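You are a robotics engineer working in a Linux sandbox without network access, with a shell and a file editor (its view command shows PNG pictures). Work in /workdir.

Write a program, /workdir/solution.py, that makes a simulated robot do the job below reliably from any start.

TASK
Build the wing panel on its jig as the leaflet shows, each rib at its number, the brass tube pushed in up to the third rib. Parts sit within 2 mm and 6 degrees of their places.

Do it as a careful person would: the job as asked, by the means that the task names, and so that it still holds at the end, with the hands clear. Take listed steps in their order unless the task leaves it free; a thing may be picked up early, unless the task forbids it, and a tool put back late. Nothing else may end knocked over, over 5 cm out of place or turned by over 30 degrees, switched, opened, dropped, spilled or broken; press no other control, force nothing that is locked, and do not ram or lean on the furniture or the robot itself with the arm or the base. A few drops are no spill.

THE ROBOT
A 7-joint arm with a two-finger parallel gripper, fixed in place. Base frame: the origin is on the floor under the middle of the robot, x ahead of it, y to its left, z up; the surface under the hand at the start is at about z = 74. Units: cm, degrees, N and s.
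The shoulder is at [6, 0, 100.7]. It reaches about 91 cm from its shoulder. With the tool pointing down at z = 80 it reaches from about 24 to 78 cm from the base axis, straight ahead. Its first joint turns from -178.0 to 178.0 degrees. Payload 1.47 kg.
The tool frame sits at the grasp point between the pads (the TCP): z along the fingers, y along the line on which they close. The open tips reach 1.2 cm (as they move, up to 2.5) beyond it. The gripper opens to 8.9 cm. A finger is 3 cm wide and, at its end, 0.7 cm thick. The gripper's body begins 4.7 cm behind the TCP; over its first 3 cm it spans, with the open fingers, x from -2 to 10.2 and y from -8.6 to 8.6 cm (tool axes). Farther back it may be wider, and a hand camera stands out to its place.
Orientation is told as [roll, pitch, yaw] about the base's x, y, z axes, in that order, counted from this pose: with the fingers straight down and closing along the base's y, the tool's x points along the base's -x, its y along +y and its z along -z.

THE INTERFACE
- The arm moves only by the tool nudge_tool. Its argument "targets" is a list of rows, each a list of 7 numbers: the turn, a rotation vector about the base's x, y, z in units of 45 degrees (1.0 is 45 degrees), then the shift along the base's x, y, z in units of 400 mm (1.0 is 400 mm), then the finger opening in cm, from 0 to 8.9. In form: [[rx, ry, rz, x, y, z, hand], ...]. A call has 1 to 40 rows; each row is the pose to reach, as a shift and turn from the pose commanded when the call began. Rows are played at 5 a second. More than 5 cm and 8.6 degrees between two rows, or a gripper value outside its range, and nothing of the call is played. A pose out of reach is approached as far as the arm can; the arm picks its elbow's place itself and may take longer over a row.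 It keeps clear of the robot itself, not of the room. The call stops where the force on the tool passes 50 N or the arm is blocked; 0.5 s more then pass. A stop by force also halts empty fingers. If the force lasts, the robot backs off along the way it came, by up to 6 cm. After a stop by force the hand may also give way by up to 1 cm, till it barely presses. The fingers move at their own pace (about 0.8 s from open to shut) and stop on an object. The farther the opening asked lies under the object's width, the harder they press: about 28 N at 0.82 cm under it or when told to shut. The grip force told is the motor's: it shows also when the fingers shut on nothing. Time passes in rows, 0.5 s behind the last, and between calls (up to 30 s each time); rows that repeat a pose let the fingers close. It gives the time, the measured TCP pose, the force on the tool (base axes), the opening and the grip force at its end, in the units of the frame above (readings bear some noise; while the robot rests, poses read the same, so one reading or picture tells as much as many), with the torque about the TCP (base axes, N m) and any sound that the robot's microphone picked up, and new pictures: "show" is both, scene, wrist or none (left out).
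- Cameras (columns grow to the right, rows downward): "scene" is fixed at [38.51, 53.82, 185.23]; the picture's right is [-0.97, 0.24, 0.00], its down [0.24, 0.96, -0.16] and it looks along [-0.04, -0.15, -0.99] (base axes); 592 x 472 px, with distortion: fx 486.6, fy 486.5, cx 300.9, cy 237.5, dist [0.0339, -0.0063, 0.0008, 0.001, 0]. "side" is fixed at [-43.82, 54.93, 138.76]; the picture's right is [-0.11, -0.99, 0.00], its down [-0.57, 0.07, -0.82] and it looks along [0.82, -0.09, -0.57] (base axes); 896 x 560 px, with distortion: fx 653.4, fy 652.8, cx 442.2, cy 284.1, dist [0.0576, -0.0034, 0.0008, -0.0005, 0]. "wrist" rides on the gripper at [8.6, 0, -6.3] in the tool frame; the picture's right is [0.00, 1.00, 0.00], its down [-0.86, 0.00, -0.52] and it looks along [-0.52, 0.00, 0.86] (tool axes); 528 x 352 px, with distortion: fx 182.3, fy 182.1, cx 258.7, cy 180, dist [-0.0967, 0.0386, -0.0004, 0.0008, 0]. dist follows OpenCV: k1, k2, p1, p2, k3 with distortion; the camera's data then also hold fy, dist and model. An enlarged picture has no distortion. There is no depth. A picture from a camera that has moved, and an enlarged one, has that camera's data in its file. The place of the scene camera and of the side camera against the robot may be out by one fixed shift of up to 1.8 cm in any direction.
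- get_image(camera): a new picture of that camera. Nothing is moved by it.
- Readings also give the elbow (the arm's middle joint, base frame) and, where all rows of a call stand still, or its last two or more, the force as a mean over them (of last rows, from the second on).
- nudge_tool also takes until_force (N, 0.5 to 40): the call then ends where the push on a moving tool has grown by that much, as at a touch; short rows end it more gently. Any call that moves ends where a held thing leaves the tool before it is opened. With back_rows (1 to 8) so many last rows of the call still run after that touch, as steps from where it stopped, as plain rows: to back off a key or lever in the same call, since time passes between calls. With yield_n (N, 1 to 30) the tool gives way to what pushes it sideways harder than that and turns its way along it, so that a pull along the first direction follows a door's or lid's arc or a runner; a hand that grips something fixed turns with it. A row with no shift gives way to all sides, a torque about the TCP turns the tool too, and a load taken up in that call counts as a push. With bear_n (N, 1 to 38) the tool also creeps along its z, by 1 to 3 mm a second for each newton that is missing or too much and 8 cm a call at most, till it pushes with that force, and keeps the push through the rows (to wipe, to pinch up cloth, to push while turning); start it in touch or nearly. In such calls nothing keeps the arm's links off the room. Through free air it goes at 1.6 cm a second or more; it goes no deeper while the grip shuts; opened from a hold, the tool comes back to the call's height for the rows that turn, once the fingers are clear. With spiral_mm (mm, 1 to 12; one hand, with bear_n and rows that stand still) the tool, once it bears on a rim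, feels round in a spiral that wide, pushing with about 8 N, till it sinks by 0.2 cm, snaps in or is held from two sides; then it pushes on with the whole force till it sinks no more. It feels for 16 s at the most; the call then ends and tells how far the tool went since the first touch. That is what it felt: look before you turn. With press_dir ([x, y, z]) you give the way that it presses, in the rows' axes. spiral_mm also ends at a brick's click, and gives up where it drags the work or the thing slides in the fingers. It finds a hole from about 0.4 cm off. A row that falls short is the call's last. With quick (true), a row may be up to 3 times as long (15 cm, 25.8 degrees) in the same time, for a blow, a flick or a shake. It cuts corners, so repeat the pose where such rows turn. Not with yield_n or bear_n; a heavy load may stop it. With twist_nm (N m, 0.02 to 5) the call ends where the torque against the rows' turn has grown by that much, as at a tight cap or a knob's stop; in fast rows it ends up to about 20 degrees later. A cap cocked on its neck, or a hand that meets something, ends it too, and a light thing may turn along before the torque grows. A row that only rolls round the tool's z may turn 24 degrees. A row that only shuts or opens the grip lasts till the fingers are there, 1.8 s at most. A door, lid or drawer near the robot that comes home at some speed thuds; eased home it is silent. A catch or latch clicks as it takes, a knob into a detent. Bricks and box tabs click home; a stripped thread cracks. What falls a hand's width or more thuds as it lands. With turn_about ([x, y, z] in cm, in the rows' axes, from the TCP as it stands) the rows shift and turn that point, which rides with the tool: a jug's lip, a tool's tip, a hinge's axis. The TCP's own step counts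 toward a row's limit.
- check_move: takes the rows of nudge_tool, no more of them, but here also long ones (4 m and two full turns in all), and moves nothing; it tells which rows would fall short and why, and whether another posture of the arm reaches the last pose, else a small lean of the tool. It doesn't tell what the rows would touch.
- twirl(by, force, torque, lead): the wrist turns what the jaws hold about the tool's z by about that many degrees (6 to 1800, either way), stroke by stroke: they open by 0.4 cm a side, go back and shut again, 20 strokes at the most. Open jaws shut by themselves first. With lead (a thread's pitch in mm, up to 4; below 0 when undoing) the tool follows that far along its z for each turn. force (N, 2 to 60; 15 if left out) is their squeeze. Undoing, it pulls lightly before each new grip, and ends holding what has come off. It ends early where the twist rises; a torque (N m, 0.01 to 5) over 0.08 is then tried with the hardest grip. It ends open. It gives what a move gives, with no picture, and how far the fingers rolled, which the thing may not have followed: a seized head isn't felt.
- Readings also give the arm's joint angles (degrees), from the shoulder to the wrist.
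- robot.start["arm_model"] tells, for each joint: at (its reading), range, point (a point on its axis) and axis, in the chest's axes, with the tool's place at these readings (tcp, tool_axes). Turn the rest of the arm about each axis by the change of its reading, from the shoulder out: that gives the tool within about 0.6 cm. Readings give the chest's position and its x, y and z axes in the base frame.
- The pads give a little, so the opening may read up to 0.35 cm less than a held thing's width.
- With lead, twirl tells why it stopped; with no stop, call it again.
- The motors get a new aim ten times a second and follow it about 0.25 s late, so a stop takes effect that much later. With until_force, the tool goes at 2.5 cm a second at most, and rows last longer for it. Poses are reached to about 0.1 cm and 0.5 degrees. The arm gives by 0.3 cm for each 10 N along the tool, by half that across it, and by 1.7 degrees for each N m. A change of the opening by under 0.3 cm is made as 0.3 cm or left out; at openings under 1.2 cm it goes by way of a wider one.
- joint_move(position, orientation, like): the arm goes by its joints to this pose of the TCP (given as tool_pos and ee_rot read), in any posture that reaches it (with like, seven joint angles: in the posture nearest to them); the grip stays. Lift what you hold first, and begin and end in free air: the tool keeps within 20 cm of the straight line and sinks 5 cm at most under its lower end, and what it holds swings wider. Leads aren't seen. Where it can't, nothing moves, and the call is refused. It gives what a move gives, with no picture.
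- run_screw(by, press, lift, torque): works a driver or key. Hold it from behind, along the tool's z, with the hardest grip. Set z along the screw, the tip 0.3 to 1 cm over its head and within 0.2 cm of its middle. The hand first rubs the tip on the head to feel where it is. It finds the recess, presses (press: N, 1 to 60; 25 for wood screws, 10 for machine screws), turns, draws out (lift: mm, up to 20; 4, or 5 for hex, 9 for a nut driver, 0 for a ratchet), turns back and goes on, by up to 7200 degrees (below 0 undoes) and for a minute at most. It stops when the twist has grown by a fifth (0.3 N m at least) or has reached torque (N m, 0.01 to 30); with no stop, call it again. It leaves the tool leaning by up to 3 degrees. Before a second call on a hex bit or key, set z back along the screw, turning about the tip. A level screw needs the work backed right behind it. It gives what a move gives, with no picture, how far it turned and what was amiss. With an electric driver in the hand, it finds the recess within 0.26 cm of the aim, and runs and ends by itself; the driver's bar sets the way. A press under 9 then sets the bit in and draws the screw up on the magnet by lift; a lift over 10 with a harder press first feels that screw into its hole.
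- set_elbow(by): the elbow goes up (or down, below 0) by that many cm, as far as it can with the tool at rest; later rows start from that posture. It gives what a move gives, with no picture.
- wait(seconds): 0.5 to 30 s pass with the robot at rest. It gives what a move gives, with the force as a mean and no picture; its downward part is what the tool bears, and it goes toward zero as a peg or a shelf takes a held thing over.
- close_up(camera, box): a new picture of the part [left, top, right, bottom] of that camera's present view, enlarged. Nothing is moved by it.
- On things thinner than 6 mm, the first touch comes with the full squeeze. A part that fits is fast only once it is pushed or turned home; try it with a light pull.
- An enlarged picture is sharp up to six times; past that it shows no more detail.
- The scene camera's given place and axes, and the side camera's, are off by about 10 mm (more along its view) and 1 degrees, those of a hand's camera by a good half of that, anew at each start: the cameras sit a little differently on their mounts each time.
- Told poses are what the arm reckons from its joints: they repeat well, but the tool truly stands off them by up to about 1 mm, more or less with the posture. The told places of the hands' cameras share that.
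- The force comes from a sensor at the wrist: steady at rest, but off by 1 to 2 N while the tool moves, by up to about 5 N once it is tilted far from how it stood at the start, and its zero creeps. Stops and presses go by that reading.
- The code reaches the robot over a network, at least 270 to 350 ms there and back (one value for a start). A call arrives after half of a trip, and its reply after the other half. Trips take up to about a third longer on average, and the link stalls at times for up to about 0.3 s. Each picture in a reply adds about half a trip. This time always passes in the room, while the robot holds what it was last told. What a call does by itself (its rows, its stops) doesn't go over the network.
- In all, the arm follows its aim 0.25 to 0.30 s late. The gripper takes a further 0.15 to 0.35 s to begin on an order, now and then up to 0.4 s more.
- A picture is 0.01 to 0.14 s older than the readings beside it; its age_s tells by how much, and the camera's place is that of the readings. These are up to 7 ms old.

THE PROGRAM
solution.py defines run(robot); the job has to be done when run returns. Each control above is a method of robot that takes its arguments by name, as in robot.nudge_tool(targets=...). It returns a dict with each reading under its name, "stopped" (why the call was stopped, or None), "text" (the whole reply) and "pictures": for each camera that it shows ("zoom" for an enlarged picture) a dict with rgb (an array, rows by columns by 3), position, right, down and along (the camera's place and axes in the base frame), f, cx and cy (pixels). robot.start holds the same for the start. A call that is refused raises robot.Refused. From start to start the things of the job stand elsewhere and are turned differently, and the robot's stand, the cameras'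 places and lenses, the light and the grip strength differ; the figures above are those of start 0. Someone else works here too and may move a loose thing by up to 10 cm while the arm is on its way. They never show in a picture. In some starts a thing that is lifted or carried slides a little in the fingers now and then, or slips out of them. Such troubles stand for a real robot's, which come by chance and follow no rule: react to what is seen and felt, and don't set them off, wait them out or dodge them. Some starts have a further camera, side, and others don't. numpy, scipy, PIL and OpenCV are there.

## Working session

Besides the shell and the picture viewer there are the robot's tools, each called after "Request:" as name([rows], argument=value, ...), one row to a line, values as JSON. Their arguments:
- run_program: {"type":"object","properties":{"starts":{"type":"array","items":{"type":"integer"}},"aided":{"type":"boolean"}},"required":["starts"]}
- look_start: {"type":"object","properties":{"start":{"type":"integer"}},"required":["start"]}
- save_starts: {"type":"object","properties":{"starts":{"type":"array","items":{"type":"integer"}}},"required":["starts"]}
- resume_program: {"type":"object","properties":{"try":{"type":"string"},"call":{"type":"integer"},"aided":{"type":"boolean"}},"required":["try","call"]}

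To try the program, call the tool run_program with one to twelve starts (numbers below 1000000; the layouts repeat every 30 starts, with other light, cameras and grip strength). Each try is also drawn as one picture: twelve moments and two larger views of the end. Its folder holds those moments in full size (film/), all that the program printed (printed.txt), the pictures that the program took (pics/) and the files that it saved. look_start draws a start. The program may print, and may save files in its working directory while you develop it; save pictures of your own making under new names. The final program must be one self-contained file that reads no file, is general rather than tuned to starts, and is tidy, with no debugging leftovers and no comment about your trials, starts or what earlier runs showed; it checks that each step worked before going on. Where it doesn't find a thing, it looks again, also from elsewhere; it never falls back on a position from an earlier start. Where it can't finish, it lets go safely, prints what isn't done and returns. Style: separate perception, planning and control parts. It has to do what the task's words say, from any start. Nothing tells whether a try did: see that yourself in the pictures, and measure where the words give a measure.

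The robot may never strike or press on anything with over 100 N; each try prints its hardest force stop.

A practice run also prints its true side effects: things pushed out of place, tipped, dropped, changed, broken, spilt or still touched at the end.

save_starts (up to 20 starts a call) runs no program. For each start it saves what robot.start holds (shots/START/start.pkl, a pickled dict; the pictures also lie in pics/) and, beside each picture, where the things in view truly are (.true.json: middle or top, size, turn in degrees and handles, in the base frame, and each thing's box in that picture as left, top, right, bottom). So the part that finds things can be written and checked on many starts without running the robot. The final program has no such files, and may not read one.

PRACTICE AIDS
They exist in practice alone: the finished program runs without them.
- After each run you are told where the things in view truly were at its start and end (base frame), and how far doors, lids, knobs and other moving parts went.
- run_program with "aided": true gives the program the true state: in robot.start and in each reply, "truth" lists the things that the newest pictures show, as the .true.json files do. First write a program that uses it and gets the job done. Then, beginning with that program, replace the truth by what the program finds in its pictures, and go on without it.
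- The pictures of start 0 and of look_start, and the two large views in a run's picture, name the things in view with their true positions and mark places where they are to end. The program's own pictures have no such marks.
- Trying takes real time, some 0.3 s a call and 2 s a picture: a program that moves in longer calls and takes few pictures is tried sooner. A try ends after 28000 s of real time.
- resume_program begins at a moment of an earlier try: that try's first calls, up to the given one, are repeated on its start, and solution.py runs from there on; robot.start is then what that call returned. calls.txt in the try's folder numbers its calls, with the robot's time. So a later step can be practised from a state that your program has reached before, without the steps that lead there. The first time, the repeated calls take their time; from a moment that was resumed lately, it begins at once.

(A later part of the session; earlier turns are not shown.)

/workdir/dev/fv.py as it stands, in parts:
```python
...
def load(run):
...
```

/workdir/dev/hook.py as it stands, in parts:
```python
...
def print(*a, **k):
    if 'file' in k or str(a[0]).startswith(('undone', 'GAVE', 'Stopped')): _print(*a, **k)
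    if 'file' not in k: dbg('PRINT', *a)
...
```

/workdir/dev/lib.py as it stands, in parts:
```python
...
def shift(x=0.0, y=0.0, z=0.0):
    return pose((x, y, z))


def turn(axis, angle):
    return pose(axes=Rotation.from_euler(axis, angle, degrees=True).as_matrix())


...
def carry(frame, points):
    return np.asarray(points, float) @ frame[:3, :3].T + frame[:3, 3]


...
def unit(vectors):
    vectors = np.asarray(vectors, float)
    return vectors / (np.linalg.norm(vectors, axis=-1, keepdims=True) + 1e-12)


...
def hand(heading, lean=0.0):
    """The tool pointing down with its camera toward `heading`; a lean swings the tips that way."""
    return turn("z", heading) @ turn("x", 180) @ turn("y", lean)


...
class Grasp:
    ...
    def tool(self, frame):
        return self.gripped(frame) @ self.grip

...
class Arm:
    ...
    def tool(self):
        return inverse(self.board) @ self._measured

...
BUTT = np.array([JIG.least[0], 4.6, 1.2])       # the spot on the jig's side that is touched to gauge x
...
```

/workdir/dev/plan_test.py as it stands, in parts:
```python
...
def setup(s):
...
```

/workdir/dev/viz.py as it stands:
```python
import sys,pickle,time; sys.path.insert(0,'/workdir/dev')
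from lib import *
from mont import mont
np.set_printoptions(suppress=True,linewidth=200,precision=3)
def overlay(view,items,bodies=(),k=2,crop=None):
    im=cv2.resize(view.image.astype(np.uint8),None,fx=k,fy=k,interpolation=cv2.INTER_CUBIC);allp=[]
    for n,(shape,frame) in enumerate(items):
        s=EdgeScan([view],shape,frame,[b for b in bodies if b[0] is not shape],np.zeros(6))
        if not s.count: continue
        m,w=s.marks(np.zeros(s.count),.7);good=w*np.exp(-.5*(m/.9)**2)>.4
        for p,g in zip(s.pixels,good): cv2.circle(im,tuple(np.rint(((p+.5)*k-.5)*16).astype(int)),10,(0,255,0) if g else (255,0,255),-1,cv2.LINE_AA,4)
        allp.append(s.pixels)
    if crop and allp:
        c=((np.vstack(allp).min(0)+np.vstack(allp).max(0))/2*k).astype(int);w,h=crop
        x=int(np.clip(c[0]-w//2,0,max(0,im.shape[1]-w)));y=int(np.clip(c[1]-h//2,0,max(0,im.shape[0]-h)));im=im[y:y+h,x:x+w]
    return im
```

```bash
cd /workdir; for s in 0 1 2 3 4 5 6 7 8 9; do python3 tr.py $s | head -1; done; grep -v WATCH runs/020_start32/debug.txt | awk '/== servo step 1 /{p=1} p' | grep -v jig_offset | awk '/==|TRUTH|PRINT|!!|MOVE|locate|search|TOUCH|FORCED/' | cut -c1-200 | head -90
```

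```text
start 0 board [36.8 45.3] -45.0 74.0 shoulder in board [ 10.3 -53.8]
start 1 board [40.3 41.7] -45.0 74.0 shoulder in board [  5.2 -53.7]
start 2 board [40.3 41.7] -45.0 74.0 shoulder in board [  5.2 -53.7]
start 3 board [33.2 41.7] -45.0 74.0 shoulder in board [ 10.3 -48.7]
start 4 board [22.6 45.3] -45.0 74.0 shoulder in board [ 20.3 -43.7]
start 5 board [22.6 45.3] -45.0 74.0 shoulder in board [ 20.3 -43.7]
start 6 board [33.2 41.7] -45.0 74.0 shoulder in board [ 10.3 -48.7]
start 7 board [33.2 41.8] -45.0 74.0 shoulder in board [ 10.3 -48.8]
start 8 board [29.7 38.2] -45.0 74.0 shoulder in board [ 10.3 -43.8]
start 9 board [48. 21.] -90.0 74.0 shoulder in board [ 21. -42.]
[729] == servo step 1 clock 1445.8 cpu 167 joints [37. 44. 11. 67.  3. 80. 44.]
[730] MOVE servo lay to [ 33.  -10.    0.6  69.3  69.3  69.3] from [46.7 -2.6 -0.9 75.3 55.8 57.1] grip [0.  2.3 0.9] hd 163 tilt [-0.  0.  0.] op 3.8
[732]   TRUTH sighted servo [-0.14  0.03 -0.  ] tilt 90 yaw 28.0 ft [74.0, 75.2] at [46.7 -2.8 -0.9]
[739]   TRUTH gripped servo [-0.01  0.03  0.04] tilt 90 yaw 28.0 ft [74.0, 75.2] at [46.7 -2.7 -0.9]
[746]   move TOUCH at [ 33.8  -10.07   2.94] togo [ 0.05  0.07 -1.01] f [-0.  -0.1  0.5] w 3.2
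[754]   fit#211 locate servo guess [ 33.  -10.1   0.6  69.   69.3  69.5] -> [ 33.  -10.    0.6  68.3  69.3  70. ] t 10.2
[754]   TRUTH examined servo [-0.12  0.01 -0.05] tilt 90 yaw 45.0 ft [75.5, 76.7] at [ 32.9 -10.1   0.6]
[754] == servo step 2 clock 1495.6 cpu 178 joints [ 10.  18.   3. 115.  -1.  47.  58.]
[755]   !! would fall short: row 14, 15, 16, 17, 18, 19, 20, 21, 22, 23 (row 14: the arm is stretched; short by 0.3 cm and 84.0 degrees; another posture of the arm reaches the last pose)
[756] MOVE servo lay to [ 39.  -10.    0.6  69.3  69.3  69.3] from [ 33.  -10.    0.6  68.3  69.3  70. ] grip [-0.   2.4 -0. ] hd 91 tilt [ 0. -1.  0.] op 4.1
[758]   TRUTH sighted servo [-0.13  0.01 -0.05] tilt 90 yaw 45.0 ft [75.5, 76.7] at [ 32.9 -10.1   0.6]
[766]   TRUTH gripped servo [-0.13  0.01 -0.05] tilt 90 yaw 45.0 ft [75.5, 76.7] at [ 32.9 -10.1   0.6]
[773]   move TOUCH at [ 39.01 -10.03   2.99] togo [-0.01 -0.01 -1.01] f [-0.5 -0.2  1.1] w 2.8
[781]   fit#214 locate servo guess [ 39.  -10.    0.6  69.4  69.5  69.5] -> [ 39.  -10.    0.6  69.   69.4  69.8] t 10.5
[781]   TRUTH examined servo [-0.14  0.01 -0.01] tilt 90 yaw 45.0 ft [75.5, 76.7] at [ 39.  -10.1   0.6]
[781] == servo step 3 clock 1557.0 cpu 189 joints [  9.  24.  -2. 106.   2.  50.  51.]
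[782] MOVE servo lay to [ 28.  -10.    0.6  69.3  69.3  69.3] from [ 39.  -10.    0.6  69.   69.4  69.8] grip [ 0.   2.4 -0. ] hd 90 tilt [ 0. -0.  0.] op 4.1
[784]   TRUTH sighted servo [-0.15  0.01 -0.02] tilt 90 yaw 45.0 ft [75.5, 76.7] at [ 39.  -10.1   0.6]
[792]   TRUTH gripped servo [-0.15  0.01 -0.  ] tilt 90 yaw 45.0 ft [75.5, 76.7] at [ 39.  -10.1   0.6]
[794]   !! stopped in row 4: the held thing left the tool; the commanded pose is now the measured one
[794] PRINT servo: it slipped out of the fingers
[794] == servo step 4 clock 1590.9 cpu 190 joints [ -4.  25.  12. 106.  -5.  50. -34.]
[801]   fit#217 locate servo guess [39.  -9.9  0.6 70.1 69.9 69. ] -> [39.  -9.8  0.6 68.7 68.9 69.5] t 10.7
[801]   TRUTH examined servo [-0.13  0.04 -0.08] tilt 90 yaw 45.0 ft [75.5, 76.7] at [38.9 -9.9  0.6]
[828]   TRUTH inspected OK lower spar [ 0.05 -0.15  0.06] tilt 0 yaw -45.0 ft [78.1, 78.7] at [-0.1  3.2  2.9]
[828]   TRUTH inspected OK rib W1 [-0.03 -0.09  0.06] tilt 0 yaw -45.0 ft [78.1, 80.5] at [-15.8   7.2   3.8]
[828]   TRUTH inspected OK rib W2 [-0.02 -0.14  0.05] tilt 0 yaw -45.0 ft [78.1, 80.5] at [-11.2   6.7   3.8]
[828]   TRUTH inspected OK rib W3 [-0.05 -0.12  0.06] tilt 0 yaw -45.0 ft [78.1, 80.5] at [-6.8  6.4  3.8]
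[828]   TRUTH inspected OK rib W4 [-0.02 -0.07  0.07] tilt 0 yaw -45.0 ft [78.1, 80.5] at [-2.3  6.1  3.8]
[828]   TRUTH inspected OK rib W5 [-0.02 -0.13  0.06] tilt 0 yaw -45.0 ft [78.1, 80.5] at [2.3 5.7 3.8]
[828]   TRUTH inspected OK rib W6 [-0.   -0.15  0.05] tilt 0 yaw -45.0 ft [78.1, 80.5] at [6.8 5.2 3.8]
[828]   TRUTH inspected OK rib W7 [-0.03 -0.13  0.04] tilt 0 yaw -45.0 ft [78.1, 80.5] at [11.2  4.9  3.8]
[828]   TRUTH inspected OK servo mount [-0.04 -0.05 -0.03] tilt 0 yaw 135.0 ft [78.5, 79.6] at [-0.   5.4  3.5]
[828] == servo step 5 clock 1660.7 cpu 208 joints [ 34.  14.  -6. 143. -33. -25.  19.]
[829] MOVE servo lay to [ 28.  -10.    0.6  69.3  69.3  69.3] from [39.  -9.8  0.6 68.7 68.9 69.5] grip [-0.   2.4 -0. ] hd 90 tilt [ 0. -1.  0.] op 4.1
[831]   TRUTH sighted servo [-0.11  0.03 -0.07] tilt 90 yaw 45.0 ft [75.5, 76.7] at [38.9 -9.9  0.6]
[837]   TRUTH gripped servo [-0.11  0.03 -0.05] tilt 90 yaw 45.0 ft [75.5, 76.7] at [38.9 -9.9  0.6]
[844]   move TOUCH at [28.   -9.9   2.97] togo [-0.   -0.04 -0.97] f [-0.1 -0.5  0.5] w 2.8
[852]   fit#239 locate servo guess [ 28.  -10.    0.6  69.5  69.3  69.2] -> [ 28.  -10.    0.6  68.9  69.3  69.6] t 10.1
[852]   TRUTH examined servo [-0.12  0.03 -0.04] tilt 90 yaw 45.0 ft [75.5, 76.7] at [ 28.  -10.1   0.6]
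[852] == servo step 6 clock 1716.0 cpu 220 joints [-32.  22.  52. 120. -23.  49.  78.]
[853]   !! would fall short: row 14, 15, 16, 17, 18, 19, 20, 21, 22, 23 (row 14: joint 7 at its end (1 is at the shoulder); short by 0.1 cm and 29.0 degrees; another posture of the arm reaches the las
[854] MOVE servo lay to [ 33.  -10.    0.6  69.3  69.3  69.3] from [ 28.  -10.    0.6  68.9  69.3  69.6] grip [-0.   2.4 -0. ] hd 90 tilt [ 0. -0.  0.] op 4.1
[856]   TRUTH sighted servo [-0.16  0.03 -0.01] tilt 90 yaw 45.0 ft [75.5, 76.7] at [ 28.  -10.1   0.6]
[864]   TRUTH gripped servo [-0.23  0.03 -0.05] tilt 92 yaw 45.0 ft [75.5, 76.8] at [ 27.9 -10.2   0.6]
[871]   move TOUCH at [ 33.   -10.     2.99] togo [-0.   -0.03 -1.01] f [-0.2 -0.1  0.8] w 2.8
[879]   fit#242 locate servo guess [ 33.  -10.    0.6  69.4  69.5  69. ] -> [ 33.  -10.    0.6  69.   69.4  69.5] t 9.9
[879]   TRUTH examined servo [-0.13  0.01 -0.03] tilt 90 yaw 45.0 ft [75.5, 76.7] at [ 33.  -10.2   0.6]
[879] == servo step 7 clock 1777.1 cpu 231 joints [-31.  26.  48. 114. -24.  51.  74.]
[880]   !! would fall short: row 14, 15, 16, 17, 18, 19, 20, 21, 22, 23 (row 14: the arm is stretched; short by 0.2 cm and 86.0 degrees; another posture of the arm reaches the last pose)
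[881] MOVE servo lay to [ 28.  -10.    0.6  69.3  69.3  69.3] from [ 33.  -10.    0.6  69.   69.4  69.5] grip [-0.   2.4 -0. ] hd 90 tilt [ 0. -0.  0.] op 4.1
[883]   TRUTH sighted servo [-0.12  0.01 -0.03] tilt 90 yaw 45.0 ft [75.5, 76.7] at [ 33.  -10.2   0.6]
[891]   TRUTH gripped servo [-0.12  0.01 -0.02] tilt 90 yaw 48.0 ft [75.5, 76.7] at [ 33.  -10.2   0.6]
[898]   move TOUCH at [ 28.01 -10.04   2.99] togo [-0.01  0.05 -1.02] f [-0.  -0.1  1. ] w 2.8
[906]   fit#245 locate servo guess [ 28.  -10.    0.6  69.3  68.7  69.4] -> [ 28.1 -10.    0.6  68.9  69.6  69.8] t 3.4
[906]   TRUTH examined servo [-0.08  0.05 -0.08] tilt 90 yaw 46.0 ft [75.5, 76.7] at [ 28.  -10.1   0.6]
[906] == servo step 8 clock 1838.1 cpu 235 joints [-31.  21.  51. 120. -22.  48.  78.]
[907]   !! would fall short: row 14, 15, 16, 17, 18, 19, 20, 21, 22, 23 (row 14: joint 7 at its end (1 is at the shoulder); short by 0.1 cm and 29.0 degrees; another posture of the arm reaches the las
[908] MOVE servo lay to [ 33.  -10.    0.6  69.3  69.3  69.3] from [ 28.1 -10.    0.6  68.9  69.6  69.8] grip [-0.   2.4 -0. ] hd 91 tilt [ 0. -0.  0.] op 4.1
[910]   TRUTH sighted servo [-0.08  0.05 -0.07] tilt 90 yaw 46.0 ft [75.5, 76.7] at [ 28.  -10.1   0.6]
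[918]   TRUTH gripped servo [-0.08  0.05 -0.01] tilt 91 yaw 46.0 ft [75.5, 76.7] at [ 28.  -10.1   0.6]
[925]   move TOUCH at [ 33.01 -10.08   2.96] togo [-0.01  0.05 -0.95] f [ 0.1 -0.4  0.7] w 2.8
[933]   fit#248 locate servo guess [ 33.  -10.    0.6  69.4  68.8  69.1] -> [ 33.  -10.    0.6  68.6  69.2  69.8] t 9.4
[933]   TRUTH examined servo [-0.12  0.01 -0.03] tilt 90 yaw 45.0 ft [75.5, 76.7] at [ 33.  -10.2   0.6]
[933] == servo step 9 clock 1892.8 cpu 245 joints [-29.  24.  45. 114. -22.  50.  73.]
[934]   !! would fall short: row 14, 15, 16, 17, 18, 19, 20, 21, 22, 23 (row 14: the arm is stretched; short by 0.2 cm and 84.0 degrees; another posture of the arm reaches the last pose)
[935] MOVE servo lay to [ 39.  -10.    0.6  69.3  69.3  69.3] from [ 33.  -10.    0.6  68.6  69.2  69.8] grip [-0.   2.4 -0. ] hd 90 tilt [ 0. -1.  0.] op 4.1
[937]   TRUTH sighted servo [-0.14  0.01 -0.01] tilt 90 yaw 45.0 ft [75.5, 76.7] at [ 33.  -10.2   0.6]
[945]   TRUTH gripped servo [-0.07  0.01 -0.02] tilt 91 yaw 45.0 ft [75.5, 76.7] at [ 32.9 -10.1   0.6]
[952]   move TOUCH at [38.99 -9.92  3.04] togo [ 0.01 -0.07 -1.01] f [ 0.1 -0.   0.9] w 2.8
[960]   fit#251 locate servo guess [39.  -9.9  0.6 69.4 69.  69.2] -> [39.  -9.9  0.6 69.4 69.7 69.3] t 9.3
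[960]   TRUTH examined servo [-0.1   0.03 -0.09] tilt 90 yaw 46.0 ft [75.5, 76.7] at [ 38.9 -10.    0.6]
[960] == servo step 10 clock 1954.1 cpu 255 joints [-30.  31.  42. 105. -25.  54.  69.]
[961] MOVE servo lay to [ 28.  -10.    0.6  69.3  69.3  69.3] from [39.  -9.9  0.6 69.4 69.7 69.3] grip [ 0.   2.4 -0. ] hd 90 tilt [-0.  0.  0.] op 4.1
[963]   TRUTH sighted servo [-0.08  0.03 -0.08] tilt 90 yaw 46.0 ft [75.5, 76.7] at [ 38.9 -10.    0.6]
[971]   TRUTH gripped servo [-0.08  0.03  0.02] tilt 89 yaw 45.0 ft [75.5, 76.8] at [ 39.1 -10.    0.6]
[978]   move TOUCH at [27.98 -9.97  2.96] togo [ 0.02 -0.   -1.  ] f [ 0.1 -0.4  0.6] w 2.8
[986]   fit#254 locate servo guess [ 28.  -10.    0.6  69.7  69.2  68.8] -> [ 28.  -10.    0.6  69.1  68.9  69. ] t 9.8
[986]   TRUTH examined servo [-0.09  0.05 -0.03] tilt 90 yaw 45.0 ft [75.5, 76.7] at [ 28.  -10.1   0.6]
[986] == servo step 11 clock 2015.2 cpu 266 joints [-29.  20.  49. 120. -21.  48.  77.]
[987]   !! would fall short: row 21, 22 (row 21: joint 7 at its end (1 is at the shoulder); short by 0.0 cm and 23.0 degrees; another posture of the arm reaches the last pose)
[988] MOVE servo lay to [ 33.  -10.    0.6  69.3  69.3  69.3] from [ 28.  -10.    0.6  69.1  68.9  69. ] grip [-0.   2.4 -0. ] hd 90 tilt [-0. -0.  0.] op 4.1
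[990]   TRUTH sighted servo [-0.09  0.05  0.01] tilt 90 yaw 45.0 ft [75.5, 76.7] at [ 28.  -10.1   0.6]
[998]   TRUTH gripped servo [-0.09  0.05 -0.01] tilt 90 yaw 44.0 ft [75.5, 76.7] at [ 28.  -10.1   0.6]
[1005]   move TOUCH at [ 33.   -10.04   2.99] togo [ 0.    0.02 -1.02] f [ 0.1 -0.3  0.7] w 2.8
[1013]   fit#257 locate servo guess [ 33.  -10.    0.6  69.1  69.7  69.3] -> [ 33.  -10.    0.6  68.8  69.8  69.9] t 3.0
[1013]   TRUTH examined servo [-0.12  0.06 -0.01] tilt 90 yaw 46.0 ft [75.5, 76.7] at [ 33.  -10.2   0.6]
[1013] PRINT GAVE UP servo
[1014] PRINT undone: ['rib W8', 'servo', 'rear stringer', 'front stringer']
```

```bash
cd /workdir; cat > dev/seg.sh <<'EOF'
#!/bin/bash
# seg.sh RUN "from-regex" "to-regex"
grep -v WATCH /workdir/runs/$1/debug.txt | awk -v a="$2" -v b="$3" '$0~a{p=1} p&&$0~b{exit} p' | grep -v jig_offset | grep -v "inspected OK" | awk '/==|TRUTH|PRINT|!!|MOVE|locate|search|TOUCH|FORCED|HOLE|BUTT|Error|File/' | sed -E 's/ +/ /g; s/\[ /[/g; s/ \]/]/g; s/\. /. /g; s/ cpu [0-9]+//; s/\(1 is at the shoulder\)//; s/; another posture.*//; s/row ([0-9]+, )+/row /' | cut -c1-${W:-170}
EOF
chmod +x dev/seg.sh; dev/seg.sh 020_start32 "== rib W8 step 1 " "== servo mount step 1 "; echo; dev/seg.sh 020_start35 "== servo step 1 " "XXX" | head -40
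```

```text
[370] == rib W8 step 1 clock 737.5 joints [40. 47. -10. 62. 15. 84. 29.]
[371] MOVE rib W8 seat from [25.5 2. 0.6 -0.1 0. 0.1] grip [-0. 2.7 2.8] hd 90 tilt [-0. 0. 0.] op 1.6
[374] TRUTH sighted rib W8 [-0.07 -0.09 0.02] tilt 0 yaw -45.0 ft [76.1, 78.5] at [25.5 3.2 1.8]
[382] TRUTH gripped rib W8 [-0. -0.16 0.02] tilt 0 yaw -45.0 ft [76.1, 78.5] at [25.5 3.1 1.8]
[385] FORCED drop rib W8 at [19.6 2.8 7. -0.1 -0. 0.]
[387] PRINT rib W8: it slipped out of the fingers
[387] == rib W8 step 2 clock 767.5 joints [37. 34. -7. 90. 4. 57. -16.]
[393] fit#78 locate rib W8 guess [19.7 2.8 0. 0.1 0. 0.] -> [19.8 2.8 0. -0.4 -0. 1.] t 2.2
[393] TRUTH examined rib W8 [-0.1 -0.13 0.] tilt 0 yaw -44.0 ft [75.5, 77.9] at [19.7 4. 1.2]
[420] == rib W8 step 3 clock 827.4 joints [6. 15. 28. 146. -9. -24. -5.]
[421] MOVE rib W8 drag to [21.8 2.8 0. -0.4 -0. 1.] from [19.8 2.8 0. -0.4 -0. 1.] grip [0. 1.3 4.9] hd 91 tilt [0. -0. 0.] op 0.0
[424] TRUTH sighted rib W8 [-0.08 -0.13 0.01] tilt 0 yaw -44.0 ft [75.5, 77.9] at [19.7 4. 1.2]
[431] move TOUCH at [19.83 4.16 4.89] togo [-0.03 -0.03 -0.58] f [0.1 0.1 0.6] w 0.0
[441] fit#99 locate rib W8 guess [21.8 2.8 0. -0.4 -0. 1.] -> [20. 2.8 0.2 -1.4 90.1 1.] t 7.4
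[441] TRUTH examined rib W8 [0.04 -0.13 -0.04] tilt 90 yaw -81.0 ft [75.5, 75.8] at [21.1 4. 0.1]
[441] == rib W8 step 4 clock 873.1 joints [22. 33. 8. 92. -5. 55. 77.]
[468] == rib W8 step 5 clock 924.5 joints [34. 14. -6. 144. -31. -25. 17.]
[469] MOVE rib W8 drag to [22. 2.8 0.2 -1.4 90.1 1.] from [20. 2.8 0.2 -1.4 90.1 1.] grip [-2.7 1.3 1.2] hd 92 tilt [0. -0. 0.] op 0.0
[472] TRUTH sighted rib W8 [0.03 -0.14 -0.07] tilt 90 yaw -81.0 ft [75.5, 75.8] at [21.1 4. 0.1]
[479] move TOUCH at [21.15 4.21 2.82] togo [0.05 -0.07 -0.61] f [0.3 -0.3 0.7] w 0.0
[489] fit#120 locate rib W8 guess [22. 2.8 0.2 -1.4 90.1 1.] -> [20. 2.7 0.2 -1.8 89.6 1.3] t 6.8
[489] TRUTH examined rib W8 [0.05 -0.11 -0.01] tilt 90 yaw -81.0 ft [75.5, 75.8] at [21.1 4. 0.1]
[489] == rib W8 step 6 clock 970.4 joints [3. 37. 31. 91. -22. 58. 86.]
[516] == rib W8 step 7 clock 1020.3 joints [16. 14. 15. 145. -21. -24. 6.]
[517] MOVE rib W8 drag to [22. 2.8 0.2 -1.8 89.6 1.3] from [20. 2.7 0.2 -1.8 89.6 1.3] grip [-2.7 1.3 1.2] hd 92 tilt [-0. -0. 0.] op 0.0
[520] TRUTH sighted rib W8 [0.03 -0.12 -0.03] tilt 90 yaw -81.0 ft [75.5, 75.8] at [21.1 4. 0.1]
[527] move TOUCH at [21.2 4.14 2.81] togo [-0.03 -0.03 -0.6] f [-0.3 0. 1.] w 0.0
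[537] fit#141 locate rib W8 guess [22. 2.8 0.2 -1.8 89.6 1.3] -> [20.1 2.8 0.2 -1.8 89.9 1.4] t 7.9
[537] TRUTH examined rib W8 [0.07 -0.12 -0.06] tilt 90 yaw -81.0 ft [75.5, 75.8] at [21.1 4. 0.1]
[537] == rib W8 step 8 clock 1065.2 joints [8. 35. 25. 91. -16. 57. 82.]
[564] == rib W8 step 9 clock 1116.7 joints [9. 15. 23. 145. -14. -23. -1.]
[565] MOVE rib W8 drag to [22.1 2.8 0.2 -1.8 89.9 1.4] from [20.1 2.8 0.2 -1.8 89.9 1.4] grip [-2.7 1.3 1.2] hd 92 tilt [0. -0. 0.] op 0.0
[568] TRUTH sighted rib W8 [0.04 -0.13 -0.06] tilt 90 yaw -81.0 ft [75.5, 75.8] at [21.1 4. 0.1]
[575] move TOUCH at [21.19 4.2 2.84] togo [0.01 -0.08 -0.62] f [-0.2 -0.1 1.1] w 0.0
[585] fit#162 locate rib W8 guess [22.1 2.8 0.2 -1.8 89.9 1.4] -> [20.2 2.8 0.1 -0.4 89.8 0.1] t 7.8
[585] TRUTH examined rib W8 [0.03 -0.07 -0.03] tilt 90 yaw -82.0 ft [75.5, 75.8] at [21.4 4.1 0.1]
[585] == rib W8 step 10 clock 1161.4 joints [16. 34. 15. 91. -10. 56. 79.]
[612] == rib W8 step 11 clock 1212.9 joints [30. 14. -2. 144. -28. -25. 15.]
[613] MOVE rib W8 drag to [21.6 1.4 0.1 -0.4 89.8 0.1] from [20.2 2.8 0.1 -0.4 89.8 0.1] grip [-2.7 1.3 1.2] hd 90 tilt [0. 0. 0.] op 0.0
[616] TRUTH sighted rib W8 [0.02 -0.09 -0.03] tilt 90 yaw -82.0 ft [75.5, 75.8] at [21.4 4.1 0.1]
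[623] move TOUCH at [21.41 4.17 2.82] togo [-0.04 -0.02 -0.62] f [-0.1 -0.7 0.9] w 0.0
[633] fit#183 locate rib W8 guess [21.6 1.4 0.1 -0.4 89.8 0.1] -> [20.2 2.8 0.1 -0.6 89.6 0.2] t 7.7
[633] TRUTH examined rib W8 [0.02 -0.07 -0.07] tilt 90 yaw -82.0 ft [75.5, 75.8] at [21.4 4.1 0.1]
[633] PRINT GAVE UP rib W8

[619] == servo step 1 clock 1164.5 joints [108. 44. -65. 96. 50. 82. 30.]
[620] MOVE servo seat from [45. -4.3 1.4 0.2 -0.2 35.8] grip [-0. -0. 2.8] hd -144 tilt [0. -0. 0.] op 2.5
[623] TRUTH sighted servo [-0.02 -0.07 0.02] tilt 0 yaw -9.0 ft [75.5, 78.3] at [45. -4.4 1.4]
[630] TRUTH gripped servo [-0.02 -0.02 0.02] tilt 0 yaw -9.0 ft [75.5, 78.3] at [45. -4.4 1.4]
[633] FORCED drop servo at [0.9 5.2 8.1 -0.1 0.5 0.7]
[635] PRINT servo: it slipped out of the fingers
[635] == servo step 2 clock 1198.4 joints [91. 20. -27. 112. 12. 51. -77.]
[641] fit#186 locate servo guess [0.9 5.2 1.4 -0.1 0.5 0.7] -> None t 18.2
[641] TRUTH examined (lost) servo [-0.1 -0.2 0.6] tilt 54 yaw -45.0 ft [78.1, 82.3] at [-0.1 5.2 4.7]
[648] fit#187 search servo
[655] fit#188 locate servo guess [0.1 5.1 2.9 -55.2 -162.1 -18.6] -> [-0.2 5.3 4.7 0.4 -52.7 -0.] t 18.3
[655] TRUTH examined servo [0.03 -0.14 -0.02] tilt 54 yaw -45.0 ft [78.1, 82.3] at [-0.1 5.2 4.7]
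[684] == servo step 3 clock 1331.8 joints [-63. 14. 112. 149. -126. 16. 122.]
[686] PRINT servo: no way was found to take hold of it
[686] == servo step 4 clock 1345.0 joints [45. -8. -0. 111. 0. 77. -0.]
[692] fit#209 locate servo guess [-0.2 5.3 4.7 0.4 -52.7 -0.] -> [-0.1 5.3 4.7 0. -53.1 0.4] t 24.1
[692] TRUTH examined servo [0.02 -0.13 -0.] tilt 54 yaw -45.0 ft [78.1, 82.3] at [-0.1 5.2 4.7]
[692] PRINT servo: no way was found to take hold of it
[692] == servo step 5 clock 1358.5 joints [76. 16. -9. 112. 3. 52. 110.]
[699] fit#210 locate servo guess [-0.1 5.3 4.7 0. -53.1 0.4] -> [-0.1 5.3 4.7 0.1 -53.1 0.4] t 22.5
[699] TRUTH examined servo [-0. -0.14 -0.02] tilt 54 yaw -45.0 ft [78.1, 82.3] at [-0.1 5.2 4.7]
[699] PRINT servo: no way was found to take hold of it
[699] == servo step 6 clock 1403.8 joints [78. 16. -11. 112. 4. 52. 110.]
[706] fit#211 locate servo guess [-0.1 5.3 4.7 0.1 -53.1 0.4] -> [-0.1 5.4 4.7 0.5 -53.2 -0.6] t 23.0
[706] TRUTH examined servo [0.01 -0.15 -0.02] tilt 54 yaw -45.0 ft [78.1, 82.3] at [-0.1 5.2 4.7]
[706] PRINT servo: no way was found to take hold of it
[706] == servo step 7 clock 1447.0 joints [76. 16. -10. 112. 3. 52. 110.]
[713] fit#212 locate servo guess [-0.1 5.4 4.7 0.5 -53.2 -0.6] -> [-0.1 5.3 4.7 -0. -53.2 0.4] t 24.1
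[713] TRUTH examined servo [0.01 -0.12 -0.02] tilt 54 yaw -45.0 ft [78.1, 82.3] at [-0.1 5.2 4.7]
[713] PRINT servo: no way was found to take hold of it
[713] == servo step 8 clock 1487.7 joints [76. 16. -9. 112. 3. 52. 110.]
[720] fit#213 locate servo guess [-0.1 5.3 4.7 -0. -53.2 0.4] -> [-0.1 5.3 4.7 0. -53.2 0.4] t 23.5
[720] TRUTH examined servo [0. -0.14 -0.01] tilt 54 yaw -45.0 ft [78.1, 82.3] at [-0.1 5.2 4.7]
[720] PRINT servo: no way was found to take hold of it
[720] == servo step 9 clock 1529.4 joints [78. 16. -11. 112. 4. 52. 110.]
[727] fit#214 locate servo guess [-0.1 5.3 4.7 0. -53.2 0.4] -> [-0.1 5.3 4.7 0.5 -53.2 -0.4] t 24.6
[727] TRUTH examined servo [0.03 -0.15 0.] tilt 54 yaw -45.0 ft [78.1, 82.3] at [-0.1 5.2 4.7]
[727] PRINT servo: no way was found to take hold of it
[727] == servo step 10 clock 1574.0 joints [76. 16. -10. 112. 4. 52. 110.]
[734] fit#215 locate servo guess [-0.1 5.3 4.7 0.5 -53.2 -0.4] -> [-0.1 5.4 4.7 0.4 -53.1 -0.3] t 22.1
```

```bash
cd /workdir; for f in runs/*/debug.txt; do grep -v WATCH $f | awk -v f=$f '/MOVE/{m=$0} /left the tool/{print f; print substr(m,1,150); print substr($0,1,60); w=1} w&&/examined/{print substr($0,1,150); w=0}'; done; ls runs | wc -l; dev/seg.sh 020_start31 "== servo step 1 " "XXX" | head -24;  dev/seg.sh 020_start33 "== rib W5 step 1 " "== rib W6" | head -50
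```

```text
runs/014_start8/debug.txt
[111] MOVE rib W2 seat from [-30.5   2.    0.6  -0.2   0.1   0. ] grip [-0.   2.7  2.8] hd 90 tilt [-0.  0.  0.] op 1.6
[128]   !! stopped in row 6: the held thing left the tool; t
runs/020_start30/debug.txt
[766] MOVE servo lay to [ 39.  -10.    0.6 -69.3  69.3 -69.3] from [ 32.8 -10.    0.6 -69.2  69.4 -70.3] grip [ 0.  -2.4 -0. ] hd 89 tilt [-0. -0.  0.
[780]   !! stopped in row 4: the held thing left the tool; t
[787]   TRUTH examined servo [ 0.01 -0.12  0.15] tilt 90 yaw -134.0 ft [75.5, 76.7] at [38.9 -9.9  0.7]
runs/020_start30/debug.txt
[815] MOVE servo lay to [ 33.  -10.    1.7  -0.    0.  -90. ] from [ 38.8  -9.9   0.6 -69.9  68.6 -68.8] grip [ 0.  -2.1  1.4] hd -179 tilt [-1. 62.  
[827]   !! stopped in row 4: the held thing left the tool; t
[834]   TRUTH examined servo [-0.01 -0.08  0.21] tilt 90 yaw -134.0 ft [75.5, 76.7] at [39.1 -9.9  0.7]
runs/020_start30/debug.txt
[1612] MOVE joiner tube lay to [-32.  -11.    1.4   0.    0.  180. ] from [-32.2 -10.9   1.4   0.   -0.    0.2] grip [0.9 0.  1.9] hd 0 tilt [-0.  0. 
[1624]   !! stopped in row 3: the held thing left the tool; 
[1632]   TRUTH examined joiner tube [-0.02  0.    0.11] tilt 15 yaw 135.0 ft [76.5, 77.3] at [-31.9 -11.    1.5]
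runs/020_start32/debug.txt
[782] MOVE servo lay to [ 28.  -10.    0.6  69.3  69.3  69.3] from [ 39.  -10.    0.6  69.   69.4  69.8] grip [ 0.   2.4 -0. ] hd 90 tilt [ 0. -0.  0.
[794]   !! stopped in row 4: the held thing left the tool; t
[801]   TRUTH examined servo [-0.13  0.04 -0.08] tilt 90 yaw 45.0 ft [75.5, 76.7] at [38.9 -9.9  0.6]
runs/020_start35/debug.txt
[1058] MOVE joiner tube thread to [-14.2   1.7   3.7   0.    0.    0. ] from [-32.1 -11.1   1.4   0.    0.    0. ] grip [-6.2 -0.   2. ] hd -180 tilt 
[1071]   !! stopped in row 8: the held thing left the tool; 
[1077]   TRUTH examined joiner tube [ 0.07 -0.19 -0.07] tilt 166 yaw -97.0 ft [75.4, 76.2] at [-28.   -0.2   0.3]
36
[602] == servo step 1 clock 1170.3 joints [47. 44. -5. 66. 14. 82. 39.]
[603] MOVE servo seat from [47.3 -3.8 -0.1 0.7 -0.6 -95.] grip [-0. -0. 2.8] hd 85 tilt [0. -1. 0.] op 2.1
[605] TRUTH sighted servo [-0.06 0.07 0.09] tilt 0 yaw -140.0 ft [74.0, 76.8] at [47.4 -3.7 -0.]
[613] TRUTH gripped servo [-0.05 -0.07 0.09] tilt 1 yaw -140.0 ft [74.0, 76.8] at [47.3 -3.7 -0.]
[616] FORCED drop servo at [9.4 3.5 8.1 -0.2 -0.3 -19.]
[618] PRINT servo: it slipped out of the fingers
[618] == servo step 2 clock 1203.2 joints [33. 26. 10. 100. -6. 54. -72.]
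[624] fit#140 locate servo guess [9.5 3.5 1.4 -0.1 -0.4 -19.] -> [9. 5.4 2.2 -89.4 -4. 4.] t 20.2
[624] TRUTH examined servo [0.05 -0.07 0.06] tilt 90 yaw -40.0 ft [77.1, 78.3] at [9.1 5.5 2.3]
[651] == servo step 3 clock 1278.5 joints [-23. 21. 66. 146. 29. -24. -43.]
[651] PRINT servo: no way was found to take hold of it
[651] == servo step 4 clock 1278.5 joints [-23. 21. 66. 146. 29. -24. -43.]
[657] fit#161 locate servo guess [9. 5.4 2.2 -89.4 -4. 4.] -> [9. 5.4 2.2 -90.3 -4. 4.] t 20.7
[657] TRUTH examined servo [0.03 -0.1 0.07] tilt 90 yaw -40.0 ft [77.1, 78.3] at [9.1 5.5 2.3]
[657] PRINT servo: no way was found to take hold of it
[657] == servo step 5 clock 1299.7 joints [54. 30. -16. 95. 9. 56. 80.]
[664] fit#162 locate servo guess [9. 5.4 2.2 -90.3 -4. 4.] -> [9. 5.4 2.2 -89.4 -3.6 3.8] t 22.6
[664] TRUTH examined servo [0.04 -0.09 0.07] tilt 90 yaw -40.0 ft [77.1, 78.3] at [9.1 5.5 2.3]
[664] PRINT servo: no way was found to take hold of it
[664] == servo step 6 clock 1340.5 joints [55. 30. -17. 95. 10. 57. 80.]
[671] fit#163 locate servo guess [9. 5.4 2.2 -89.4 -3.6 3.8] -> [9. 5.4 2.2 -90.4 -3.1 3.5] t 24.2
[671] TRUTH examined servo [0.04 -0.06 0.06] tilt 90 yaw -40.0 ft [77.1, 78.3] at [9.1 5.5 2.3]
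[671] PRINT servo: no way was found to take hold of it
[671] == servo step 7 clock 1382.8 joints [54. 30. -16. 95. 10. 57. 80.]
[199] == rib W5 step 1 clock 408.4 joints [16. 44. 49. 84. -20. 74. 65.]
[200] MOVE rib W5 seat from [-25.5 2. 0.6 -0.1 0. 0.1] grip [-0. 2.7 2.8] hd 90 tilt [-0. 0. 0.] op 1.6
[203] TRUTH sighted rib W5 [0.02 -0.01 0.08] tilt 0 yaw -45.0 ft [76.1, 78.5] at [-25.5 4.4 1.9]
[211] TRUTH gripped rib W5 [0.01 -0.01 0.08] tilt 0 yaw -45.0 ft [76.1, 78.5] at [-25.5 4.4 1.9]
[214] FORCED drop rib W5 at [-3.3 3. 7.2 -0. 0.4 -0.]
[216] PRINT rib W5: it slipped out of the fingers
[216] == rib W5 step 2 clock 439.5 joints [12. 38. 57. 102. -36. 60. 37.]
[222] fit#44 locate rib W5 guess [-3.3 3. 0. -0. 0.4 -0.] -> [-2.6 4.3 3.2 -5.1 -89.7 9.2] t 8.1
[222] TRUTH examined rib W5 [0.14 -0.01 -0.03] tilt 90 yaw 45.0 ft [77.1, 79.6] at [-3.8 6.7 3.]
[249] == rib W5 step 3 clock 506.4 joints [-17. 10. 62. 161. 10. -32. -16.]
[249] PRINT rib W5: no way was found to take hold of it
[249] == rib W5 step 4 clock 506.4 joints [-17. 10. 62. 161. 10. -32. -16.]
[255] fit#60 locate rib W5 guess [-2.6 4.3 3.2 -5.1 -89.7 9.2] -> [-2.6 4.3 3.2 -5.2 -89.7 9.2] t 1.8
[255] TRUTH examined rib W5 [0.12 -0.02 -0.03] tilt 90 yaw 45.0 ft [77.1, 79.6] at [-3.8 6.7 3.]
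[255] PRINT rib W5: no way was found to take hold of it
[255] == rib W5 step 5 clock 527.0 joints [100. 35. -49. 100. 30. 58. 85.]
[262] fit#61 locate rib W5 guess [-2.6 4.3 3.2 -5.2 -89.7 9.2] -> [-2.6 4.3 3.2 -5.2 -89.7 9.2] t 1.6
[262] TRUTH examined rib W5 [0.12 -0.02 -0.04] tilt 90 yaw 45.0 ft [77.1, 79.6] at [-3.8 6.7 3.]
[262] PRINT rib W5: no way was found to take hold of it
[262] == rib W5 step 6 clock 546.7 joints [100. 35. -48. 100. 30. 58. 85.]
[269] fit#62 locate rib W5 guess [-2.6 4.3 3.2 -5.2 -89.7 9.2] -> [-2.6 4.3 3.2 -5.1 -89.7 9.2] t 1.5
[269] TRUTH examined rib W5 [0.13 -0.02 -0.04] tilt 90 yaw 45.0 ft [77.1, 79.6] at [-3.8 6.7 3.]
[276] fit#63 locate servo mount guess [33.2 13.7 0.6 0.1 -0.2 -89.] -> [33.2 13.7 0.5 0.1 -0.1 -89.] t 1.7
[276] TRUTH examined servo mount [0. 0.07 0.02] tilt 0 yaw 46.0 ft [75.5, 76.6] at [33.3 13.7 0.6]
[283] fit#64 locate servo guess [40. -10.4 1.4 0.1 0. -25.2] -> [40. -10.4 1.4 -0.1 0.2 -25.2] t 2.7
[283] TRUTH examined servo [-0.02 0.04 0.09] tilt 0 yaw -70.0 ft [75.5, 78.3] at [40. -10.3 1.5]
[283] PRINT rib W5: no way was found to take hold of it
[283] == rib W5 step 7 clock 604.1 joints [61. 21. -57. 123. 24. 47. 35.]
[290] fit#65 locate rib W5 guess [-2.6 4.3 3.2 -5.1 -89.7 9.2] -> [-2.5 4.3 3.2 -5.2 -89.7 9.2] t 1.5
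[290] TRUTH examined rib W5 [0.13 -0.02 -0.02] tilt 90 yaw 45.0 ft [77.1, 79.6] at [-3.8 6.7 3.]
[290] PRINT rib W5: no way was found to take hold of it
[290] == rib W5 step 8 clock 624.9 joints [99. 35. -48. 100. 30. 58. 86.]
[297] fit#66 locate rib W5 guess [-2.5 4.3 3.2 -5.2 -89.7 9.2] -> [-2.6 4.3 3.2 -5.1 -89.7 9.2] t 1.5
[297] TRUTH examined rib W5 [0.13 -0.02 -0.05] tilt 90 yaw 45.0 ft [77.1, 79.6] at [-3.8 6.7 3.]
[297] PRINT rib W5: no way was found to take hold of it
[297] == rib W5 step 9 clock 644.9 joints [99. 34. -48. 101. 29. 58. 86.]
[304] fit#67 locate rib W5 guess [-2.6 4.3 3.2 -5.1 -89.7 9.2] -> [-2.6 4.3 3.2 -5.2 -89.7 9.2] t 1.2
[304] TRUTH examined rib W5 [0.13 -0.03 -0.04] tilt 90 yaw 45.0 ft [77.1, 79.6] at [-3.8 6.7 3.]
[311] fit#68 locate servo mount guess [33.2 13.7 0.5 0.1 -0.1 -89.] -> [33.2 13.7 0.5 0.2 -0.2 -89.] t 1.3
[311] TRUTH examined servo mount [-0. 0.07 0.03] tilt 0 yaw 46.0 ft [75.5, 76.6] at [33.3 13.7 0.6]
[318] fit#69 locate servo guess [40. -10.4 1.4 -0.1 0.2 -25.2] -> [40. -10.3 1.4 -0.1 0.1 -25.3] t 2.7
[318] TRUTH examined servo [0.01 0.03 0.12] tilt 0 yaw -70.0 ft [75.5, 78.3] at [40. -10.3 1.5]
[318] PRINT rib W5: no way was found to take hold of it
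[318] == rib W5 step 10 clock 701.6 joints [60. 20. -55. 123. 23. 47. 36.]
[325] fit#70 locate rib W5 guess [-2.6 4.3 3.2 -5.2 -89.7 9.2] -> [-2.6 4.3 3.2 -5.2 -89.7 9.2] t 1.8
[325] TRUTH examined rib W5 [0.11 -0.02 -0.05] tilt 90 yaw 45.0 ft [77.1, 79.6] at [-3.8 6.7 3.]
[325] PRINT rib W5: no way was found to take hold of it
[325] == rib W5 step 11 clock 722.6 joints [99. 34. -48. 101. 29. 58. 86.]
[332] fit#71 locate rib W5 guess [-2.6 4.3 3.2 -5.2 -89.7 9.2] -> [-2.6 4.3 3.2 -5.2 -89.7 9.2] t 1.4
[332] TRUTH examined rib W5 [0.11 -0.02 -0.05] tilt 90 yaw 45.0 ft [77.1, 79.6] at [-3.8 6.7 3.]
```

```bash
cd /workdir; nproc; free -g | head -2; cat > /tmp/a.py <<'EOF'
import sys; sys.path.insert(0,'/workdir/dev'); sys.path.insert(0,'/workdir')
from plan_test import *
parts,pl=setup(0)
st=pickle.load(open(f'/workdir/shots/0/start.pkl','rb')); print(st['arm_model'])
def stretch(tool):
    self=pl
    flange = carry(tool, (0, 0, -self.hand_length)); inward = self.shoulder - flange
    wrist = flange + self.wrist_offset * unit(inward - (inward @ tool[:3, 2]) * tool[:3, 2])
    return round(np.linalg.norm(wrist - self.shoulder)-self.span,2)
print(pl.span,pl.hand_length,pl.wrist_offset,pl.shoulder)
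for y in (4.6,1.7,-3):
  for roll in (0,10,20):
    print(y,roll,[stretch(shift(-32.4,y,z)@turn('x',roll)@hand(180)@shift(z=-2)) for z in (1.2,3.7,7.7)])
EOF
python3 /tmp/a.py; cat src/30_track.py | sed -n 1,120p
```

```text
2
               total        used        free      shared  buff/cache   available
Mem:               3           0           3           0           0           3
{'at': [72.38, 1.04, 1.24, 94.37, -0.02, 84.48, -106.33], 'range': [[-175.0, 175.0], [-116.0, 118.0], [-175.0, 175.0], [-3.0, 181.0], [-175.0, 175.0], [-95.0, 178.0], [-175.0, 175.0]], 'point': [[6.0, 0.0, 0.0], [6.0, 0.0, 0.0], [6.16, 0.51, 29.3], [7.64, 5.54, 29.2], [17.47, 38.96, 33.68], [17.47, 38.96, 33.68], [19.62, 46.27, 23.99]], 'axis': [[0.0, 0.0, 1.0], [-0.9531, 0.3027, 0.0], [0.0055, 0.0174, 0.9998], [-0.9594, 0.2821, 0.0004], [0.2808, 0.9551, -0.0944], [-0.9594, 0.2821, 0.0], [0.0004, 0.0016, -1.0]], 'slides': [False, False, False, False, False, False, False], 'tcp': [19.62, 46.29, 9.01], 'tool_axes': [[-1.0, 0.0009, -0.0004], [0.0009, 1.0, 0.0016], [0.0004, 0.0016, -1.0]]}
64.88868929960638 24.682588000000003 7.59815528626995 [ 10.253 -53.797  25.2  ]
4.6 0 [np.float64(-0.12), np.float64(0.04), np.float64(0.48)]
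4.6 10 [np.float64(-3.78), np.float64(-3.67), np.float64(-3.3)]
4.6 20 [np.float64(-7.05), np.float64(-7.04), np.float64(-6.79)]
1.7 0 [np.float64(-2.44), np.float64(-2.28), np.float64(-1.82)]
1.7 10 [np.float64(-6.03), np.float64(-5.92), np.float64(-5.53)]
1.7 20 [np.float64(-9.23), np.float64(-9.21), np.float64(-8.95)]
-3 0 [np.float64(-6.1), np.float64(-5.93), np.float64(-5.44)]
-3 10 [np.float64(-9.56), np.float64(-9.44), np.float64(-9.02)]
-3 20 [np.float64(-12.63), np.float64(-12.6), np.float64(-12.32)]
# ======================================================================================
# Perception: pictures and outline fitting
# ======================================================================================

class View:
    """A picture, its lens, and its camera's pose in some frame."""

    def __init__(self, picture):
        self.image = np.asarray(picture["rgb"], np.float32)
        self.focal = np.array([picture["f"], picture.get("fy", picture["f"])])
        self.centre = np.array([picture["cx"], picture["cy"]]) - 0.5      # counted from the first pixel's middle
        self.distortion = picture.get("dist")
        self.size = np.array(self.image.shape[1::-1])
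        axes = Rotation.from_matrix(np.c_[picture["right"], picture["down"], picture["along"]]).as_matrix()
        self.told = pose(picture["position"], axes)     # in the base frame, as the robot tells it
        self.camera = self.told
        self.tool = None                                # the tool's pose, for the hand's camera
        self.screens = []                               # the gripper's bodies, seen from the camera

    def pixels(self, local):
        """Pixels of points given in the camera's frame."""
        flat = local[..., :2] / np.maximum(local[..., 2:], 0.1)
        if self.distortion is not None:
            k1, k2, p1, p2, k3 = self.distortion
            x, y = np.moveaxis(np.clip(flat, -4, 4), -1, 0)
            r2 = x * x + y * y
            gain = 1 + r2 * (k1 + r2 * (k2 + r2 * k3))
            flat = np.stack([x * gain + 2 * p1 * x * y + p2 * (r2 + 2 * x * x),
                             y * gain + p1 * (r2 + 2 * y * y) + 2 * p2 * x * y], axis=-1)
        return flat * self.focal + self.centre

    def project(self, points):
        return self.pixels(carry(inverse(self.camera), points))

    def within(self, points, border=3):
        local = carry(inverse(self.camera), points)
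        pixels = self.pixels(local)
        return (local[..., 2] > 1) & ((pixels > border) & (pixels < self.size - 1 - border)).all(axis=-1)

    def sees(self, points, bodies=()):
        """Which points are in the picture and hidden neither by the gripper nor by the bodies."""
        seen = self.within(points)
        eye = self.camera[:3, 3]
        lifted = points + 0.03 * unit(eye - points)
        for shape, frame in [*bodies, *((shape, self.camera @ frame) for shape, frame in self.screens)]:
            back = inverse(frame)
            seen[seen] = ~shape.hides(carry(back, lifted[seen]), carry(back, eye))
        return seen

    def colours(self, pixels):
        grid = np.asarray(pixels, np.float32)
        return cv2.remap(self.image, grid[..., 0], grid[..., 1], cv2.INTER_LINEAR, borderMode=cv2.BORDER_REPLICATE)


class EdgeScan:
    """Colour steps found across a shape's visible edges, in one or more views. A small motion
    has seven numbers here: three shifts, three turns, and the pixels by which the contour seems
    grown, as it does against a darker or brighter ground."""
    STEP = 0.5          # pixels between samples
    FAINT = 2.5         # colour change per pixel that counts as half an edge

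    def __init__(self, views, shape, frame, bodies, spread):
        self.views = views
        picked = [self._pick(view, shape, frame, bodies) for view in views]
        self.chosen, along, outward = zip(*picked)
        self.points = [shape.points[chosen] for chosen in self.chosen]
        self.pixels, along = self._project(frame), np.vstack(along)
        self.normals, self.count = along[:, ::-1] * (1, -1), len(along)
        slopes = [self.offsets(frame @ motion(step)) * 100 for step in np.eye(6) / 100]
        self.slopes = np.c_[np.transpose(slopes), np.sign((np.vstack(outward) * self.normals).sum(axis=1))]
        if self.count:
            wanted = 2.5 * np.percentile(np.linalg.norm(self.slopes[:, :6] * spread, axis=1), 97) + 4
            self._scan(along, int(min(wanted, 90) / self.STEP))

    @staticmethod
    def _pick(view, shape, frame, bodies):
        """Visible edge points about three pixels apart, the edges' directions in the picture,
        and for points on the contour the way out of it."""
        contour, crease = shape.outline(carry(inverse(frame), view.camera[:3, 3]))
        chosen = np.flatnonzero(contour | crease)
        chosen = chosen[view.within(carry(frame, shape.points[chosen]))]
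        points, pixels = shape.points[chosen], view.project(carry(frame, shape.points[chosen]))
        along = view.project(carry(frame, points + shape.strides[chosen] / 10)) - pixels
        outward = view.project(carry(frame, points + (shape.left + shape.right)[chosen] / 100)) - pixels
        keep = np.diff(np.floor(np.cumsum(np.minimum(np.linalg.norm(along, axis=1) * 10 / 3, 1))), prepend=0) > 0
        keep[keep] = view.sees(carry(frame, points[keep]), [*bodies, (shape, frame)])
        return chosen[keep], unit(along[keep]), (outward * contour[chosen, None])[keep]

    def _project(self, frame):
        return np.vstack([view.project(carry(frame, points)) for view, points in zip(self.views, self.points)])

    def _scan(self, along, half):
        self.across = np.arange(-half, half + 1) * self.STEP
        line = self.pixels[:, None] + self.across[:, None] * self.normals[:, None]
        cuts = np.cumsum([len(points) for points in self.points])[:-1]
        colours = np.mean([np.vstack([view.colours(part) for view, part in zip(self.views, np.split(line + k * along[:, None], cuts))
                                      if len(part)]) for k in (-2, -1, 0, 1, 2)], axis=0)
        change = ndimage.gaussian_filter1d(colours, 0.8 / self.STEP, axis=1, order=1, mode="nearest") / self.STEP
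        self.contrast = np.sqrt((change ** 2).mean(axis=2))
        around = ndimage.maximum_filter1d(self.contrast, 7, axis=1)
        self.peaks = (self.contrast / (around + 1e-6)) ** 4 * around ** 2 / (around ** 2 + self.FAINT ** 2)
        self.peaks[:, [0, -1]] = 0

    def offsets(self, frame):
        """How far the edge points move, across the edges, when the shape takes that pose."""
        return ((self._project(frame) - self.pixels) * self.normals).sum(axis=1)

    def emphasis(self, spread):
        """Weights that give a say to the few edges which alone show some way of moving."""
        rows = self.slopes * spread
        leverage = (rows @ np.linalg.inv(rows.T @ rows + 9 * np.eye(7)) * rows).sum(axis=1)
        weights = 1 + np.minimum(leverage * self.count / 7, 8)
        return weights / weights.sum()

    def support(self, offsets, blurs):
        """For rows of offsets, how near each edge point comes to a colour step."""
        levels = np.rint(np.log2(np.clip(blurs, 0.5, 16))).astype(int)
        peaks = np.zeros_like(self.peaks)
        for level in np.unique(levels):
            peaks[levels == level] = 2 ** (max(level, 0) / 2) * ndimage.gaussian_filter1d(
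```

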